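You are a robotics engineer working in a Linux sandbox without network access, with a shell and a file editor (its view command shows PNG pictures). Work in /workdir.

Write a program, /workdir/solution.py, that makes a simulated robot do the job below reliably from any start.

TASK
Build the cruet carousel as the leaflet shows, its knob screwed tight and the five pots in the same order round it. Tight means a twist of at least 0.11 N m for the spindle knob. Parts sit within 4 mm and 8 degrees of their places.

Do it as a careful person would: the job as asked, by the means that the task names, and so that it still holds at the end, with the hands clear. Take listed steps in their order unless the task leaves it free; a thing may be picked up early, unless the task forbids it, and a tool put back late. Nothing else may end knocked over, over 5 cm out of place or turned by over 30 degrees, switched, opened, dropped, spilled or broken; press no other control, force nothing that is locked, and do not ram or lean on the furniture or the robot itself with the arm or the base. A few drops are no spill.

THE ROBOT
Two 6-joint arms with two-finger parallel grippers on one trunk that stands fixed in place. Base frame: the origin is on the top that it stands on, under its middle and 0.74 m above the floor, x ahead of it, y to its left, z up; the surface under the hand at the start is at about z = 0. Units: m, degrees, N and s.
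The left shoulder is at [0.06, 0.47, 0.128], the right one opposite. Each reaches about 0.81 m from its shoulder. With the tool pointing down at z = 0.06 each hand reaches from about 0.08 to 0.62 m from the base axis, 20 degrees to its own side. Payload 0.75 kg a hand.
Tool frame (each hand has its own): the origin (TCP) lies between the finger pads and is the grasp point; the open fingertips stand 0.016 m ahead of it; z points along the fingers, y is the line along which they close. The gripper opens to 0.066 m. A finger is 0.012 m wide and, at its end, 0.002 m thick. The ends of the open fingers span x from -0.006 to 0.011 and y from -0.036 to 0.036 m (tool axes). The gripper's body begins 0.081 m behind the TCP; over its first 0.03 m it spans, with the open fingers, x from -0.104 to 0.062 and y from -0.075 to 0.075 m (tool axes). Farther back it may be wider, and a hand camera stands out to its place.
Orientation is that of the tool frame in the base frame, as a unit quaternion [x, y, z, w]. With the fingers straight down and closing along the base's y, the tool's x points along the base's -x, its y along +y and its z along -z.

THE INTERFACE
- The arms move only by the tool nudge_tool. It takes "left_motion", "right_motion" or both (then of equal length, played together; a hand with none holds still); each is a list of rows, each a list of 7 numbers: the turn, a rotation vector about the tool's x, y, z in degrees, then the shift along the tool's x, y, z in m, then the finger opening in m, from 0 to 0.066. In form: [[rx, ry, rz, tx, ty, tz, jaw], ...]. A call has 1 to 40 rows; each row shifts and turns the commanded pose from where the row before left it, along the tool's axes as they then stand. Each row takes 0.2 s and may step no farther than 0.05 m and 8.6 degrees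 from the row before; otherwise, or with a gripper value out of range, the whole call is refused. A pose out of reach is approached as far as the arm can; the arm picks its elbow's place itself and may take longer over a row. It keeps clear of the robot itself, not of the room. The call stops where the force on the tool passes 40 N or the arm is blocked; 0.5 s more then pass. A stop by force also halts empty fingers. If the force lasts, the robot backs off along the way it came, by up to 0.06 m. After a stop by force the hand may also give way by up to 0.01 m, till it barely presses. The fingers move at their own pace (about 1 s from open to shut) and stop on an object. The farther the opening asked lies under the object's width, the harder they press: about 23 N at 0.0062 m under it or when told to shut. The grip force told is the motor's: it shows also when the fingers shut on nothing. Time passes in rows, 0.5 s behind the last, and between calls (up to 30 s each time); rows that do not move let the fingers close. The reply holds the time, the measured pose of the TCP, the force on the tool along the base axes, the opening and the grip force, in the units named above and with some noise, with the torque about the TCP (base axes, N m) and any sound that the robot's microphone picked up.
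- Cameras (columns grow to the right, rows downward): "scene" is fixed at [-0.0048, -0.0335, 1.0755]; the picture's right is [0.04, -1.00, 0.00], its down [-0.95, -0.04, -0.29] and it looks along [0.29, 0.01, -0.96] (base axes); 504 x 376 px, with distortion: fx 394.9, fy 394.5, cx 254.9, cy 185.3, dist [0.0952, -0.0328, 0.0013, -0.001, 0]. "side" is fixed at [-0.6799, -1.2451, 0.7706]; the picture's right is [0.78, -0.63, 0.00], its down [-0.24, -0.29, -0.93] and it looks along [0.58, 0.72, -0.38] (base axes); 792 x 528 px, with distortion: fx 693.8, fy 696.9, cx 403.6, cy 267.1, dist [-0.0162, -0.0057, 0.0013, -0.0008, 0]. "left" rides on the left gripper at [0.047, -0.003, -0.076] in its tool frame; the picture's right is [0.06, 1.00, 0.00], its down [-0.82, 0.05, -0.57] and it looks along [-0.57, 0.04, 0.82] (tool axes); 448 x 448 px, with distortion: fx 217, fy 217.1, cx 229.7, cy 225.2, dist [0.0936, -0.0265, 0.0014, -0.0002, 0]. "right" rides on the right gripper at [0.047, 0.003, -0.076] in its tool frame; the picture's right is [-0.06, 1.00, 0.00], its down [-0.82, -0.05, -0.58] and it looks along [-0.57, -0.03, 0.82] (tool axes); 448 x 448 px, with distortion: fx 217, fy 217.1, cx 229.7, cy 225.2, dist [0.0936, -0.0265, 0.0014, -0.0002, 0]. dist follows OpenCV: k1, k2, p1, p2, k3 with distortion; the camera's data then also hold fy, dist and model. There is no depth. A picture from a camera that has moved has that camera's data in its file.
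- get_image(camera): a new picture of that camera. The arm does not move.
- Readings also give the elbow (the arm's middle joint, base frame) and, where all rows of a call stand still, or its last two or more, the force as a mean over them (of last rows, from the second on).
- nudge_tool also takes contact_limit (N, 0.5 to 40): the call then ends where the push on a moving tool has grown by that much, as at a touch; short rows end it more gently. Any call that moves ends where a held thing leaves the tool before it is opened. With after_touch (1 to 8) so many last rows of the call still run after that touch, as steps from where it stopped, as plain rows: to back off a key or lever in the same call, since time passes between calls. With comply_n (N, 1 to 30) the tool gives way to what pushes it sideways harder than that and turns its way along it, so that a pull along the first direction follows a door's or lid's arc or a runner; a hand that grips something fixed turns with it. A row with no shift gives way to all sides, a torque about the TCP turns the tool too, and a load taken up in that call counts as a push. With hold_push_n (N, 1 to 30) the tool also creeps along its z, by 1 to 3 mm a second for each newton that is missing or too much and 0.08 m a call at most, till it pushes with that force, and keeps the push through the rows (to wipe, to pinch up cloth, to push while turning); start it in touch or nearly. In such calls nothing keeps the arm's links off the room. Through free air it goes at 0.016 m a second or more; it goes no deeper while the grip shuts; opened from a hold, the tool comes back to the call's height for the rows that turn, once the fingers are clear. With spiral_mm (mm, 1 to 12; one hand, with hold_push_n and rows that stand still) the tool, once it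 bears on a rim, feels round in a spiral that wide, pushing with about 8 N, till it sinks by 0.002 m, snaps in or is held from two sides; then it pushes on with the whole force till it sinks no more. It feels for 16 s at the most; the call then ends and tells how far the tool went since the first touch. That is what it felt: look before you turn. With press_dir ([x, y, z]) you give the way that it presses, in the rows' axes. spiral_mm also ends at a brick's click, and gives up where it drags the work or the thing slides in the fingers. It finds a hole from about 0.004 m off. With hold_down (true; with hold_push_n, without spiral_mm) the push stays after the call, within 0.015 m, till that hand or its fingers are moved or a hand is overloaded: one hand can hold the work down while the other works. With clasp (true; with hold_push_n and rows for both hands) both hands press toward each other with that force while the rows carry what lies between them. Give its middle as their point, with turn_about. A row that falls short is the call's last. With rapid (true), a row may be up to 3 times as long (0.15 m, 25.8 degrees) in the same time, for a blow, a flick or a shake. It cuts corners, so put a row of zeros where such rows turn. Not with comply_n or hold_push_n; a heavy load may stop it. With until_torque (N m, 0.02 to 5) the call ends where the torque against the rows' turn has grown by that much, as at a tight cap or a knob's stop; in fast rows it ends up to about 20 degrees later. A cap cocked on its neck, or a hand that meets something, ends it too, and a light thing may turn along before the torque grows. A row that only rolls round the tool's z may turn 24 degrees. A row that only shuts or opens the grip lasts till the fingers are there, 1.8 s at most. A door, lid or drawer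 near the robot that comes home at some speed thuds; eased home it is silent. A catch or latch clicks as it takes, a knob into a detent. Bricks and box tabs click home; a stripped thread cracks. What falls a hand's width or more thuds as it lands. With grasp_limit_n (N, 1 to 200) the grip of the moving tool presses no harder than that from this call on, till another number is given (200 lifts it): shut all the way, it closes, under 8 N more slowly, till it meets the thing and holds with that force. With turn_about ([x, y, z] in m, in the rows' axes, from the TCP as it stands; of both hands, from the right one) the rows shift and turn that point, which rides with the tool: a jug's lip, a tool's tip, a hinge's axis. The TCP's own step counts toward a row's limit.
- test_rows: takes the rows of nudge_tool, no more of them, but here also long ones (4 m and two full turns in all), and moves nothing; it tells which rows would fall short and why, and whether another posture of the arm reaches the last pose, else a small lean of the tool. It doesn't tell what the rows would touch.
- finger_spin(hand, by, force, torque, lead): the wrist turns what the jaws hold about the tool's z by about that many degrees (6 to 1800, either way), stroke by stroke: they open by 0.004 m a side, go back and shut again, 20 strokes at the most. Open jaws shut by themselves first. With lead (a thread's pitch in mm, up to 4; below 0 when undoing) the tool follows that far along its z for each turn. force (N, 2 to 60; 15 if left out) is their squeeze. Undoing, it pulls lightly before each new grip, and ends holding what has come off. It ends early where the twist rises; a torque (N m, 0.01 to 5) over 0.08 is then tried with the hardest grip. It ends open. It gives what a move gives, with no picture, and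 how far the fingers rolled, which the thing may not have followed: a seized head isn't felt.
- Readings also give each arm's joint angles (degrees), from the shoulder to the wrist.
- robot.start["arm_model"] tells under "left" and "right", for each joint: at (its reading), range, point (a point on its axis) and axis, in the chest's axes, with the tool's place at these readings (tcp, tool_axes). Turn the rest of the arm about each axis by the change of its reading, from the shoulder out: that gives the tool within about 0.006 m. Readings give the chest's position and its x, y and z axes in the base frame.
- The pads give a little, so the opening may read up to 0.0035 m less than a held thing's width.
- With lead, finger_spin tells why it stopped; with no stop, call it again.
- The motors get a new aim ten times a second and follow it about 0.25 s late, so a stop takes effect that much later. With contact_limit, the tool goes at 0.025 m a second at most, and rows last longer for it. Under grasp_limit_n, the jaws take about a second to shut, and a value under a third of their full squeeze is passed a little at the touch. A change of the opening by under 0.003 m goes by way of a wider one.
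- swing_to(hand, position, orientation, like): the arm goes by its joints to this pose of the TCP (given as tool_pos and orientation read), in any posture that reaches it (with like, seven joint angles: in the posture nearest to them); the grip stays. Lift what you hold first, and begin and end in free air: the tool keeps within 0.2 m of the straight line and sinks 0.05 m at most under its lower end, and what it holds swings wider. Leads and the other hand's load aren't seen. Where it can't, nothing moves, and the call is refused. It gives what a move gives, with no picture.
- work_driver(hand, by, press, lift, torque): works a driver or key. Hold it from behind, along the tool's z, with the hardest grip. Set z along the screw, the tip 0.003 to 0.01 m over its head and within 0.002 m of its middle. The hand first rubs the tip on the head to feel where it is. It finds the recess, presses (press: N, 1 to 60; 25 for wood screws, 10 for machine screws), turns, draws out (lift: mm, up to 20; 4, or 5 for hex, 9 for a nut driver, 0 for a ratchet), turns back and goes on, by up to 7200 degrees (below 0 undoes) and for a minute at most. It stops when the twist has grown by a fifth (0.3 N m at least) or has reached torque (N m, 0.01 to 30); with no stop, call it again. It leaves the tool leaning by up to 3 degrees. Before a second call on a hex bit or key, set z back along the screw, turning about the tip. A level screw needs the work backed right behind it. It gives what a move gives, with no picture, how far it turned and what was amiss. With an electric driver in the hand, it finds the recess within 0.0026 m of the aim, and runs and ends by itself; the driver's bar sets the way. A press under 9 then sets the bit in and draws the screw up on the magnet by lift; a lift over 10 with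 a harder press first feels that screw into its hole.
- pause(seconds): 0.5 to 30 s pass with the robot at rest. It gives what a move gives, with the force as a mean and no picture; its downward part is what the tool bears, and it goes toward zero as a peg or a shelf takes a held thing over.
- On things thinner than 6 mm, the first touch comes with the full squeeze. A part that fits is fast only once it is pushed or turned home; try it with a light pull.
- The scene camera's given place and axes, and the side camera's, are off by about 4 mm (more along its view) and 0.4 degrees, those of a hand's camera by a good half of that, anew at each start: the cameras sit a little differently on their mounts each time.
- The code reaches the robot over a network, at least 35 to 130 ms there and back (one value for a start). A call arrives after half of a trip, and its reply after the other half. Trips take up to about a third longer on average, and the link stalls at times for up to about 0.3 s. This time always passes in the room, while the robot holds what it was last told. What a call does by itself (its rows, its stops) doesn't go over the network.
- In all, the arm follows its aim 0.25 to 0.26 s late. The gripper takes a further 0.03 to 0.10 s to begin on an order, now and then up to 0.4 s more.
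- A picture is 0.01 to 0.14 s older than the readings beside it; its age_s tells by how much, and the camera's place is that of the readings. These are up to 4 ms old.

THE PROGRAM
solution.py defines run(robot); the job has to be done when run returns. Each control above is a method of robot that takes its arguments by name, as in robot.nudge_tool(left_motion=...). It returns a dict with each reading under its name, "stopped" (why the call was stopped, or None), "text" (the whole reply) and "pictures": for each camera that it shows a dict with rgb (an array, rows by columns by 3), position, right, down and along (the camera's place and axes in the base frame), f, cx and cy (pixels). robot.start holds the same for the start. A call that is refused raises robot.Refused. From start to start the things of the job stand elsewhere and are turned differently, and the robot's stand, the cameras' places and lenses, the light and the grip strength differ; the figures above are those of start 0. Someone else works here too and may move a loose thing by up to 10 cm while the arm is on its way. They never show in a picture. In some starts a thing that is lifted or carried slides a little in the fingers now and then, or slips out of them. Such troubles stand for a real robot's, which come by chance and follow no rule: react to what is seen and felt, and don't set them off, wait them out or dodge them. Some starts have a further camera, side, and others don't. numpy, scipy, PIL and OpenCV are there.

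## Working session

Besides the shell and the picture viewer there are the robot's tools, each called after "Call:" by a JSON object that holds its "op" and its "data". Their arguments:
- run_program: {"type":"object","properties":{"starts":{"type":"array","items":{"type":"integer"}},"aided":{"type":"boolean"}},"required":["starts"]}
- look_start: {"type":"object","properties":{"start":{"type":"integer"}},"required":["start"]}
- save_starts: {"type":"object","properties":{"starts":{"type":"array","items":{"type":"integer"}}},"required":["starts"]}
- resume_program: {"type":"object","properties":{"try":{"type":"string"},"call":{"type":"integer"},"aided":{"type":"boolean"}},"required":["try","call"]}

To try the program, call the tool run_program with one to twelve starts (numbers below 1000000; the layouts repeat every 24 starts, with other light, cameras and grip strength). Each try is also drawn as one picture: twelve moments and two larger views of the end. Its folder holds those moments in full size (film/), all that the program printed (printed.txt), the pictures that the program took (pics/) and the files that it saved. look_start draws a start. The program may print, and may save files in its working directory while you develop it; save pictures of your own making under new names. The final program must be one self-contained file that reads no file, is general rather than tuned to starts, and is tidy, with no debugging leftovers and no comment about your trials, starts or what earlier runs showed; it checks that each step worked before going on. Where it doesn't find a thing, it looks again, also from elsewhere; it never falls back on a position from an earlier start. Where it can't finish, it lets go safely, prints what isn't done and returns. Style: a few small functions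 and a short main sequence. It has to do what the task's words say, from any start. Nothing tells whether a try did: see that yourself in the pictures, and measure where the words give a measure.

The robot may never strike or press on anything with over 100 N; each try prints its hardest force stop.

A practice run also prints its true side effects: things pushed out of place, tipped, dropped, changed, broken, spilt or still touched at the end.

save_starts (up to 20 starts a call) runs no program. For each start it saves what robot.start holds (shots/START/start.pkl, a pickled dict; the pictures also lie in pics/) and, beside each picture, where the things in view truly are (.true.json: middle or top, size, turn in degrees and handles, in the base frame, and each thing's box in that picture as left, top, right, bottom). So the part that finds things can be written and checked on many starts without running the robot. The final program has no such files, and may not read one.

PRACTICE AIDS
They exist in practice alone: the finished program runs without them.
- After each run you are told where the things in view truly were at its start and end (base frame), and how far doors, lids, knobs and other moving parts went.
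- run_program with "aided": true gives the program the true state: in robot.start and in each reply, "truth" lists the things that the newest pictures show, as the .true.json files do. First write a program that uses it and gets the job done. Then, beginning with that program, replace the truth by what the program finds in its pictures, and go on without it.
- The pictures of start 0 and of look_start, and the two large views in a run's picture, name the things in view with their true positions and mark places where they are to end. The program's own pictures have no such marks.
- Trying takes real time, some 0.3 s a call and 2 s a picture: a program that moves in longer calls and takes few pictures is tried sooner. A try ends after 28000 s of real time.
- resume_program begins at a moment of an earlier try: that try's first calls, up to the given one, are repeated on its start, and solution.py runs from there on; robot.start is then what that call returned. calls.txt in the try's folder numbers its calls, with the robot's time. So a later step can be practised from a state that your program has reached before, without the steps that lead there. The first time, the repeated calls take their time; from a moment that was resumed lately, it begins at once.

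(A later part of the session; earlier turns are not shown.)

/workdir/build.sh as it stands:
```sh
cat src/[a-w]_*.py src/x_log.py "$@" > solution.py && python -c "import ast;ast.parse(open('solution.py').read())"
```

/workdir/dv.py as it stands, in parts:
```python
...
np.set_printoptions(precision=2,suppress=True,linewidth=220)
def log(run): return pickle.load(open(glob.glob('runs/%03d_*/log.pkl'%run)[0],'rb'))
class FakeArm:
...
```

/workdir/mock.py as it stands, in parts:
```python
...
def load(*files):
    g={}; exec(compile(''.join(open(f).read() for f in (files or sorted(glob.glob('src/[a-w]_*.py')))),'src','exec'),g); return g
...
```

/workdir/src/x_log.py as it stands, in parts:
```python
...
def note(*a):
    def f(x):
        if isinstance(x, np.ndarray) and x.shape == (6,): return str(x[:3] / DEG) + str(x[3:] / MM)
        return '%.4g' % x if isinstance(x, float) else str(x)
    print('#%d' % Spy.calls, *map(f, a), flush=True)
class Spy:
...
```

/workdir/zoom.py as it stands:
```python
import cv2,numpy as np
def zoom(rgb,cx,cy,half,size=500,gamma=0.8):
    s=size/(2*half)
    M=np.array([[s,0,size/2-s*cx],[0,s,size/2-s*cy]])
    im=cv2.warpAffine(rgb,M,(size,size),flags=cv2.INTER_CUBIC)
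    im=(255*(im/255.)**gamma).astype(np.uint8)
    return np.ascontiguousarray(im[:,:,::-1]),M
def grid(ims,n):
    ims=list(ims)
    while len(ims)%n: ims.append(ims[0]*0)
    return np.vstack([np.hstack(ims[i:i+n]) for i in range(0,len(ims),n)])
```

Call:
{"op": "run_program", "data": {"starts": [22,15,38,27], "aided": true}}

```text
start 22: the program ran to its end; ended at 110 s after 74 calls; force stops 0; side effects: none; picture: runs/017_start22/film.png
truly, at the start (base frame, m): cruet stand base middle [0.305, -0.061, 0.051], turned -90.0 degrees; roller middle [0.22, 0.052, 0.012], turned 166.0 degrees; roller middle [0.467, 0.054, 0.012], turned 36.0 degrees; roller middle [0.079, -0.044, 0.012], turned -65.0 degrees; roller middle [0.303, 0.468, 0.012], turned -87.0 degrees; roller middle [0.236, 0.172, 0.017], turned -1.0 degrees; roller middle [0.409, 0.414, 0.012], turned -113.0 degrees; cruet platter middle [0.361, -0.325, 0.028], turned -90.0 degrees; soy cruet middle [0.337, 0.296, 0.048], turned -153.0 degrees; vinegar cruet middle [0.443, 0.206, 0.048], turned 67.0 degrees; salt shaker middle [0.517, 0.438, 0.032], turned -133.0 degrees; pepper shaker middle [0.404, 0.353, 0.028], turned -118.0 degrees; chilli pot middle [0.558, 0.314, 0.023], turned -155.0 degrees; chilli pot lid middle [0.09, -0.298, 0.014], turned 25.0 degrees; spindle knob middle [0.188, -0.448, 0.019], turned -39.0 degrees; cruet carousel leaflet middle [0.603, -0.015, 0.133], turned -94.0 degrees
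truly, at the end (base frame, m): cruet stand base middle [0.305, -0.061, 0.051], turned -90.0 degrees; roller middle [0.22, 0.052, 0.012], turned 166.0 degrees; roller middle [0.467, 0.054, 0.012], turned 36.0 degrees; roller middle [0.079, -0.044, 0.012], turned -65.0 degrees; roller middle [0.303, 0.468, 0.012], turned -87.0 degrees; roller middle [0.236, 0.172, 0.017], turned -1.0 degrees; roller middle [0.409, 0.414, 0.012], turned -113.0 degrees; cruet platter middle [0.361, -0.325, 0.028], turned -90.0 degrees; soy cruet middle [0.337, 0.296, 0.048], turned -153.0 degrees; vinegar cruet middle [0.443, 0.206, 0.048], turned 67.0 degrees; salt shaker middle [0.517, 0.438, 0.032], turned -133.0 degrees; pepper shaker middle [0.404, 0.353, 0.028], turned -118.0 degrees; chilli pot middle [0.558, 0.314, 0.023], turned -155.0 degrees; chilli pot lid middle [0.09, -0.298, 0.014], turned 25.0 degrees; spindle knob middle [0.188, -0.448, 0.019], turned -39.0 degrees; platter tray middle [0.321, -0.325, 0.006], turned -90.0 degrees
#7 sight right 0.7622 534 [ 2.7  -0.12 -0.58][-3.62 18.85 -1.05]
#7 cal 0.4129 [-0.44  0.42 -0.84 -1.27  2.61  0.1   0.02 -0.04  0.02  0.06  0.  ] [-0.6  -0.04 -0.56]
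#9 sight right 0.8481 566 [ 0.05  0.07 -0.87][-3.79 -0.63  0.43]
#9 cal 0.5328 [-0.51  0.93 -1.62 -1.29  2.81 -0.67  0.03 -0.06 -0.04  0.14 -0.01] [ 1.17  0.27 -0.6 ]
#11 sight right 0.8782 550 [-0.01  0.02  0.72][ 0.27  0.44 -0.12]
#11 cal 0.5579 [-0.48  0.85 -1.4  -1.3   2.63 -0.35  0.01 -0.03 -0.05  0.14 -0.  ] [ 1.43  0.02 -1.12]
#13 sight right 0.8408 584 [-0.02  0.22 -0.33][ 0.87 -0.06  0.53]
#13 cal 0.733 [-0.37  0.83 -1.19 -1.38  2.47 -0.34 -0.16 -0.01 -0.12  0.11  0.01] [ 1.78 -0.52 -1.33]
#17 sight left 0.8791 521 [1.23 1.9  2.06][-2.73 14.52 -7.59]
#17 cal 0.05198 [-1.08  0.15 -0.88  0.98 -1.15  0.6   0.01 -0.05 -0.02 -0.01  0.01] [-0.11 -0.06  0.07]
#19 sight left 0.8208 530 [-0.61 -0.22 -1.59][ 5.12 -4.7   1.77]
#19 cal 0.321 [-1.26 -0.29 -0.2   1.36 -1.09 -0.13  0.39 -0.11  0.05 -0.34  0.01] [-2.97 -0.24  0.22]
#21 sight left 0.8789 644 [ 0.11 -0.11  0.47][-0.3  -0.33  0.04]
#21 cal 0.3755 [-1.15 -0.4  -0.01  1.21 -1.23  0.26  0.4  -0.1   0.12 -0.33  0.01] [-3.08  0.01  0.18]
#23 sight left 0.8211 531 [ 0.33 -0.19 -0.18][-0.82 -0.11  0.12]
#23 cal 0.7078 [-1.02 -0.48  0.24  1.04 -1.5   0.66  0.4  -0.03  0.14 -0.23  0.02] [-3.77 -0.24 -0.4 ]
#35 left 5
#68 right 6

start 15: the program ran to its end; ended at 120 s after 84 calls; force stops 0; side effects: none; picture: runs/017_start15/film.png
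truly, at the start (base frame, m): cruet stand base middle [0.343, 0.029, 0.051], turned -87.0 degrees; roller middle [0.026, 0.207, 0.012], turned 116.0 degrees; roller middle [0.169, -0.053, 0.012], turned -176.0 degrees; roller middle [0.379, 0.395, 0.017], turned 10.0 degrees; roller middle [0.181, 0.344, 0.017], turned -140.0 degrees; roller middle [0.309, 0.476, 0.012], turned -8.0 degrees; roller middle [0.366, 0.222, 0.017], turned -41.0 degrees; cruet platter middle [0.351, -0.238, 0.028], turned -89.0 degrees; soy cruet middle [0.278, 0.459, 0.043], turned 95.0 degrees; vinegar cruet middle [0.266, 0.338, 0.048], turned 120.0 degrees; salt shaker middle [0.397, 0.507, 0.032], turned 35.0 degrees; pepper shaker middle [0.074, 0.338, 0.032], turned -178.0 degrees; chilli pot middle [0.345, 0.322, 0.028], turned -82.0 degrees; chilli pot lid middle [0.147, 0.014, 0.014], turned 133.0 degrees; spindle knob middle [0.178, -0.216, 0.019], turned 167.0 degrees; platter tray middle [0.311, -0.239, 0.006], turned -89.0 degrees
truly, at the end (base frame, m): cruet stand base middle [0.343, 0.029, 0.051], turned -87.0 degrees; roller middle [0.026, 0.207, 0.012], turned 116.0 degrees; roller middle [0.169, -0.053, 0.012], turned -176.0 degrees; roller middle [0.379, 0.395, 0.017], turned 10.0 degrees; roller middle [0.181, 0.344, 0.017], turned -140.0 degrees; roller middle [0.309, 0.476, 0.012], turned -8.0 degrees; roller middle [0.366, 0.222, 0.017], turned -41.0 degrees; cruet platter middle [0.351, -0.238, 0.028], turned -89.0 degrees; soy cruet middle [0.278, 0.459, 0.043], turned 95.0 degrees; vinegar cruet middle [0.266, 0.338, 0.048], turned 120.0 degrees; salt shaker middle [0.397, 0.507, 0.032], turned 35.0 degrees; pepper shaker middle [0.074, 0.338, 0.032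], turned -178.0 degrees; chilli pot middle [0.345, 0.322, 0.028], turned -82.0 degrees; chilli pot lid middle [0.147, 0.014, 0.014], turned 133.0 degrees; spindle knob middle [0.178, -0.216, 0.019], turned 167.0 degrees; platter tray middle [0.311, -0.239, 0.006], turned -89.0 degrees
#7 sight right 0.8953 535 [-2.43 -0.88 -0.59][  1.74 -13.04  -3.24]
#7 cal 0.1849 [-0.42 -0.19  0.28  1.67 -1.72  0.64 -0.01  0.01 -0.02 -0.04  0.01] [ 0.27 -0.04  0.16]
#9 sight right 0.8364 550 [ 0.23 -0.12 -1.07][ 5.82 -2.33  1.53]
#9 cal 0.7181 [-0.06 -0.66  0.89  1.52 -1.88  0.95  0.79 -0.09  0.03 -0.21  0.05] [-2.02 -2.2  -0.24]
#11 sight right 0.9011 647 [ 0.18  0.03 -0.11][-0.97  0.29  0.26]
#11 cal 1.11 [-0.2  -0.68  0.8   1.72 -1.75  0.16  0.79 -0.08 -0.01 -0.15  0.04] [-2.32 -2.41  0.4 ]
#13 sight right 0.8366 569 [-0.32 -0.11  0.55][1.42 0.2  0.38]
#13 cal 1.075 [-0.27 -0.98  0.96  1.91 -1.73 -0.4   1.1  -0.26 -0.04 -0.05  0.04] [-2.47 -2.8   1.63]
#17 sight left 0.8262 541 [0.85 0.35 0.65][ 3.57  1.33 -6.05]
#17 cal 0.2245 [-0.27 -1.34  1.05 -0.17 -0.5   0.02 -0.08  0.05  0.   -0.03 -0.  ] [ 0.52 -0.02  0.15]
#19 sight left 0.8201 567 [ 0.48 -0.13 -0.26][-5.9   2.16  0.77]
#19 cal 0.4245 [ 0.11 -0.88  0.19 -0.63 -0.4   1.65  0.22 -0.01 -0.06  0.17  0.03] [ 3.28 -0.78 -0.13]
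#21 sight left 0.8825 630 [-0.14 -0.16 -1.21][ 1.07  0.61 -0.08]
#21 cal 0.806 [-0.02 -0.63 -0.17 -0.49 -0.16  0.05  0.23 -0.01 -0.18  0.16  0.02] [ 3.52 -1.19 -0.5 ]
#23 sight left 0.8468 568 [ 0.22 -0.06  1.57][-1.06  0.26  0.25]
#23 cal 0.9912 [ 0.06 -0.66  0.01 -0.55 -0.39  0.38  0.22  0.07 -0.16  0.23  0.03] [ 3.12 -1.51 -1.24]
#45 left 10
#80 right 6

start 38: the program ran to its end; ended at 120 s after 84 calls; force stops 0; side effects: none; picture: runs/017_start38/film.png
truly, at the start (base frame, m): cruet stand base middle [0.308, 0.01, 0.051], turned -90.0 degrees; roller middle [0.296, 0.121, 0.012], turned -135.0 degrees; roller middle [0.109, 0.131, 0.012], turned -71.0 degrees; roller middle [0.271, 0.335, 0.017], turned 155.0 degrees; roller middle [0.51, 0.468, 0.012], turned -120.0 degrees; roller middle [0.337, 0.174, 0.017], turned -71.0 degrees; roller middle [0.121, 0.012, 0.012], turned 160.0 degrees; cruet platter middle [0.361, -0.275, 0.028], turned -90.0 degrees; soy cruet middle [0.207, 0.362, 0.048], turned 17.0 degrees; vinegar cruet middle [0.556, 0.336, 0.043], turned -84.0 degrees; salt shaker middle [0.121, 0.208, 0.032], turned 31.0 degrees; pepper shaker middle [0.383, 0.384, 0.037], turned -174.0 degrees; chilli pot middle [0.226, 0.276, 0.028], turned -26.0 degrees; chilli pot lid middle [0.102, -0.296, 0.014], turned -38.0 degrees; spindle knob middle [0.091, -0.188, 0.014], turned 118.0 degrees; platter tray middle [0.321, -0.275, 0.006], turned -90.0 degrees
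truly, at the end (base frame, m): cruet stand base middle [0.308, 0.01, 0.051], turned -90.0 degrees; roller middle [0.296, 0.121, 0.012], turned -135.0 degrees; roller middle [0.109, 0.131, 0.012], turned -71.0 degrees; roller middle [0.271, 0.335, 0.017], turned 155.0 degrees; roller middle [0.51, 0.468, 0.012], turned -120.0 degrees; roller middle [0.337, 0.174, 0.017], turned -71.0 degrees; roller middle [0.121, 0.012, 0.012], turned 160.0 degrees; cruet platter middle [0.361, -0.275, 0.028], turned -90.0 degrees; soy cruet middle [0.207, 0.362, 0.048], turned 17.0 degrees; vinegar cruet middle [0.556, 0.336, 0.043], turned -84.0 degrees; salt shaker middle [0.121, 0.208, 0.032], turned 31.0 degrees; pepper shaker middle [0.383, 0.384, 0.037], turned -174.0 degrees; chilli pot middle [0.226, 0.276, 0.028], turned -26.0 degrees; chilli pot lid middle [0.102, -0.296, 0.014], turned -38.0 degrees; spindle knob middle [0.091, -0.188, 0.014], turned 118.0 degrees; platter tray middle [0.321, -0.275, 0.006], turned -90.0 degrees
#7 sight right 0.8704 540 [-0.16  0.24  1.18][ 1.38  3.66 -4.67]
#7 cal 0.1664 [ 0.05 -1.07  0.84 -0.12  0.05 -0.06 -0.06  0.04  0.   -0.02 -0.  ] [0.41 0.01 0.08]
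#9 sight right 0.8641 574 [ 0.23 -0.28 -0.03][-3.28  1.01 -0.18]
#9 cal 0.5606 [-0.18 -0.41 -0.27 -0.05  0.66 -0.45 -0.05 -0.02 -0.11 -0.1  -0.02] [ 2.3   1.04 -0.02]
#11 sight right 0.89 582 [ 0.23 -0.16  0.21][ 1.2  -0.05  0.26]
#11 cal 0.8826 [ 0.01 -0.3  -0.5  -0.31  0.76  1.27  0.18  0.   -0.08 -0.05  0.  ] [ 2.58  1.1  -0.58]
#13 sight right 0.8613 591 [ 0.23 -0.02 -1.48][ 0.22 -0.32  0.18]
#13 cal 0.7355 [ 0.03 -0.13 -0.7  -0.32  0.91  1.34  0.1  -0.01 -0.03 -0.11 -0.  ] [ 2.93  1.27 -0.72]
#17 sight left 0.8773 489 [4.26 0.17 0.93][ 9.82 25.23 -2.06]
#17 cal 0.6993 [-0.81 -1.66  2.6  -1.79 -4.45 -0.24 -0.09  0.13  0.02 -0.12 -0.  ] [ 1.33 -0.04  0.66]
#19 sight left 0.8342 561 [ 0.31 -0.53 -0.69][ 0.44 -2.37  2.55]
#19 cal 1.445 [-0.38 -2.15  2.96 -2.28 -4.59  0.89  1.14 -0.12 -0.13 -0.16  0.04] [ 0.7  -1.76  0.78]
#21 sight left 0.883 607 [-0.06 -0.13 -0.69][-0.43  0.02 -0.32]
#21 cal 1.639 [-0.33 -2.07  2.74 -2.33 -4.4   0.89  1.1  -0.13 -0.11 -0.11  0.04] [ 0.46 -1.59  1.2 ]
#23 sight left 0.8477 558 [0.26 0.19 0.03][1.13 0.22 0.53]
#23 cal 1.378 [-0.36 -2.27  2.82 -2.35 -4.4   1.61  1.28 -0.26  0.01 -0.07  0.04] [ 0.61 -1.1   2.2 ]
#45 left 10
#80 right 6

start 27: the program ran to its end; ended at 124 s after 86 calls; force stops 0; side effects: none; picture: runs/017_start27/film.png
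truly, at the start (base frame, m): cruet stand base middle [0.365, 0.047, 0.051], turned -92.0 degrees; roller middle [0.079, 0.346, 0.012], turned 157.0 degrees; roller middle [0.324, 0.234, 0.017], turned 122.0 degrees; roller middle [0.169, 0.026, 0.012], turned 150.0 degrees; roller middle [0.25, 0.303, 0.017], turned 156.0 degrees; roller middle [0.111, 0.028, 0.012], turned -174.0 degrees; roller middle [0.162, 0.278, 0.012], turned 165.0 degrees; cruet platter middle [0.411, -0.225, 0.028], turned -90.0 degrees; soy cruet middle [0.415, 0.538, 0.043], turned 123.0 degrees; vinegar cruet middle [0.57, 0.334, 0.043], turned -132.0 degrees; salt shaker middle [0.473, 0.255, 0.037], turned 85.0 degrees; pepper shaker middle [0.358, 0.44, 0.037], turned -100.0 degrees; chilli pot middle [0.476, 0.356, 0.028], turned -50.0 degrees; chilli pot lid middle [0.177, -0.122, 0.014], turned -86.0 degrees; spindle knob middle [0.113, -0.102, 0.014], turned 32.0 degrees; roller tray middle [0.371, 0.345, 0.013], turned -90.0 degrees
truly, at the end (base frame, m): cruet stand base middle [0.365, 0.047, 0.051], turned -92.0 degrees; roller middle [0.079, 0.346, 0.012], turned 157.0 degrees; roller middle [0.324, 0.234, 0.017], turned 122.0 degrees; roller middle [0.169, 0.026, 0.012], turned 150.0 degrees; roller middle [0.25, 0.303, 0.017], turned 156.0 degrees; roller middle [0.111, 0.028, 0.012], turned -174.0 degrees; roller middle [0.162, 0.278, 0.012], turned 165.0 degrees; cruet platter middle [0.411, -0.225, 0.028], turned -90.0 degrees; soy cruet middle [0.415, 0.538, 0.043], turned 123.0 degrees; vinegar cruet middle [0.57, 0.334, 0.043], turned -132.0 degrees; salt shaker middle [0.473, 0.255, 0.037], turned 85.0 degrees; pepper shaker middle [0.358, 0.44, 0.037],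 turned -100.0 degrees; chilli pot middle [0.476, 0.356, 0.028], turned -50.0 degrees; chilli pot lid middle [0.177, -0.122, 0.014], turned -86.0 degrees; spindle knob middle [0.113, -0.102, 0.014], turned 32.0 degrees; platter tray middle [0.371, -0.225, 0.006], turned -90.0 degrees
#7 sight right 0.8969 572 [ 2.14  2.51 -4.9 ][-9.57  4.56  4.79]
#7 cal 0.2555 [ 0.91  1.04 -1.   -2.78  0.5  -1.18  0.06 -0.05  0.04  0.03 -0.02] [-0.5   0.03 -0.06]
#9 sight right 0.8348 575 [ 0.11 -0.08  2.11][ 2.36 -1.73 -0.14]
#9 cal 0.6856 [ 0.99  0.86 -0.65 -2.66  0.41 -1.65  0.05 -0.03  0.03 -0.03  0.  ] [-1.64 -1.6  -0.03]
#11 sight right 0.9062 640 [0.07 0.07 0.49][-2.14  0.22 -1.02]
#11 cal 0.5955 [ 0.42  0.9  -0.58 -1.78  0.5  -4.3  -0.33 -0.03  0.07 -0.08 -0.04] [-2.73 -1.47  0.33]
#13 sight right 0.8286 560 [-0.22  0.01  1.89][ 0.36  0.03 -0.26]
#13 cal 0.5236 [ 0.4   0.82 -0.42 -1.72  0.39 -4.4  -0.45  0.02  0.05 -0.03 -0.04] [-2.98 -1.67  0.56]
#17 sight left 0.8378 524 [ 0.99 -0.96 -0.44][ 3.37  2.7  -1.07]
#17 cal 0.1001 [ 0.58 -0.27  0.27 -1.28 -0.19 -0.27 -0.02  0.01  0.02 -0.01 -0.  ] [0.13 0.04 0.04]
#19 sight left 0.833 551 [-0.29 -0.11  0.64][2.4  1.82 0.32]
#19 cal 0.4556 [ 0.32 -0.23  0.14 -1.16  0.01 -0.49  0.19 -0.03  0.04 -0.11 -0.04] [-0.25  1.59 -0.04]
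#21 sight left 0.8702 593 [-0.06 -0.19  0.09][-0.23  0.42 -0.03]
#21 cal 0.5814 [ 0.34 -0.09 -0.16 -1.19  0.24 -0.82  0.17 -0.03  0.04 -0.08 -0.04] [-0.41  1.64  0.3 ]
#23 sight left 0.8853 558 [0.29 0.21 0.35][-0.38 -0.1   0.13]
#23 cal 0.6582 [ 0.36 -0.26  0.14 -1.19 -0.01 -0.35  0.15  0.02  0.15 -0.01 -0.04] [-0.8   1.84  0.27]
#47 left 11
#82 right 6
```

```bash
cd /workdir; ls runs; df -h . | tail -1
```

```text
003_start7
004_start0
005_start0
006_start0
007_start0
008_start0
009_start0
010_start0
011_start0
012_start0
013_start0
014_start0
015_start0
016_start0
017_start15
017_start22
017_start27
017_start38
/dev/vda        252G  2.0G   80G   3% /
```

```bash
cd /workdir && python - <<'E'
s=open('src/x_log.py').read()
s=s.replace("    print('#%d' % Spy.calls, *map(f, a), flush=True)","    print('#%d' % Spy.calls, *map(f, a), file=open('notes.txt', 'a'), flush=True)")
open('src/x_log.py','w').write(s)
s=open('dv.py').read()
s=s.replace("def log(run): return pickle.load(open(glob.glob('runs/%03d_*/log.pkl'%run)[0],'rb'))","def log(run,start='*'): return pickle.load(open(glob.glob('runs/%03d_start%s/log.pkl'%(run,start))[0],'rb'))")
open('dv.py','w').write(s)
E
cat > t6.py <<'E'
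from dv import *
ims=[]
for st in (22,15,38,27):
    es=[e for e in log(17,st) if e['name']=='get_image' and e['kw']['camera']=='scene']
    ims.append(cv2.resize(es[0]['r']['pictures']['scene']['rgb'][:,:,::-1],None,fx=1.9,fy=1.9,interpolation=cv2.INTER_CUBIC))
cv2.imwrite('v/sc4.png',grid(ims,2))
ims=[]
for e in log(17,22)+log(17,38):
    if e.get('tag')=='sweep': ims.append(e['r']['pictures'][e['kw']['camera']]['rgb'][:300,:,::-1])
cv2.imwrite('v/sw.png',grid(ims[:20],4))
E
python t6.py
```

```text
(no output)
```

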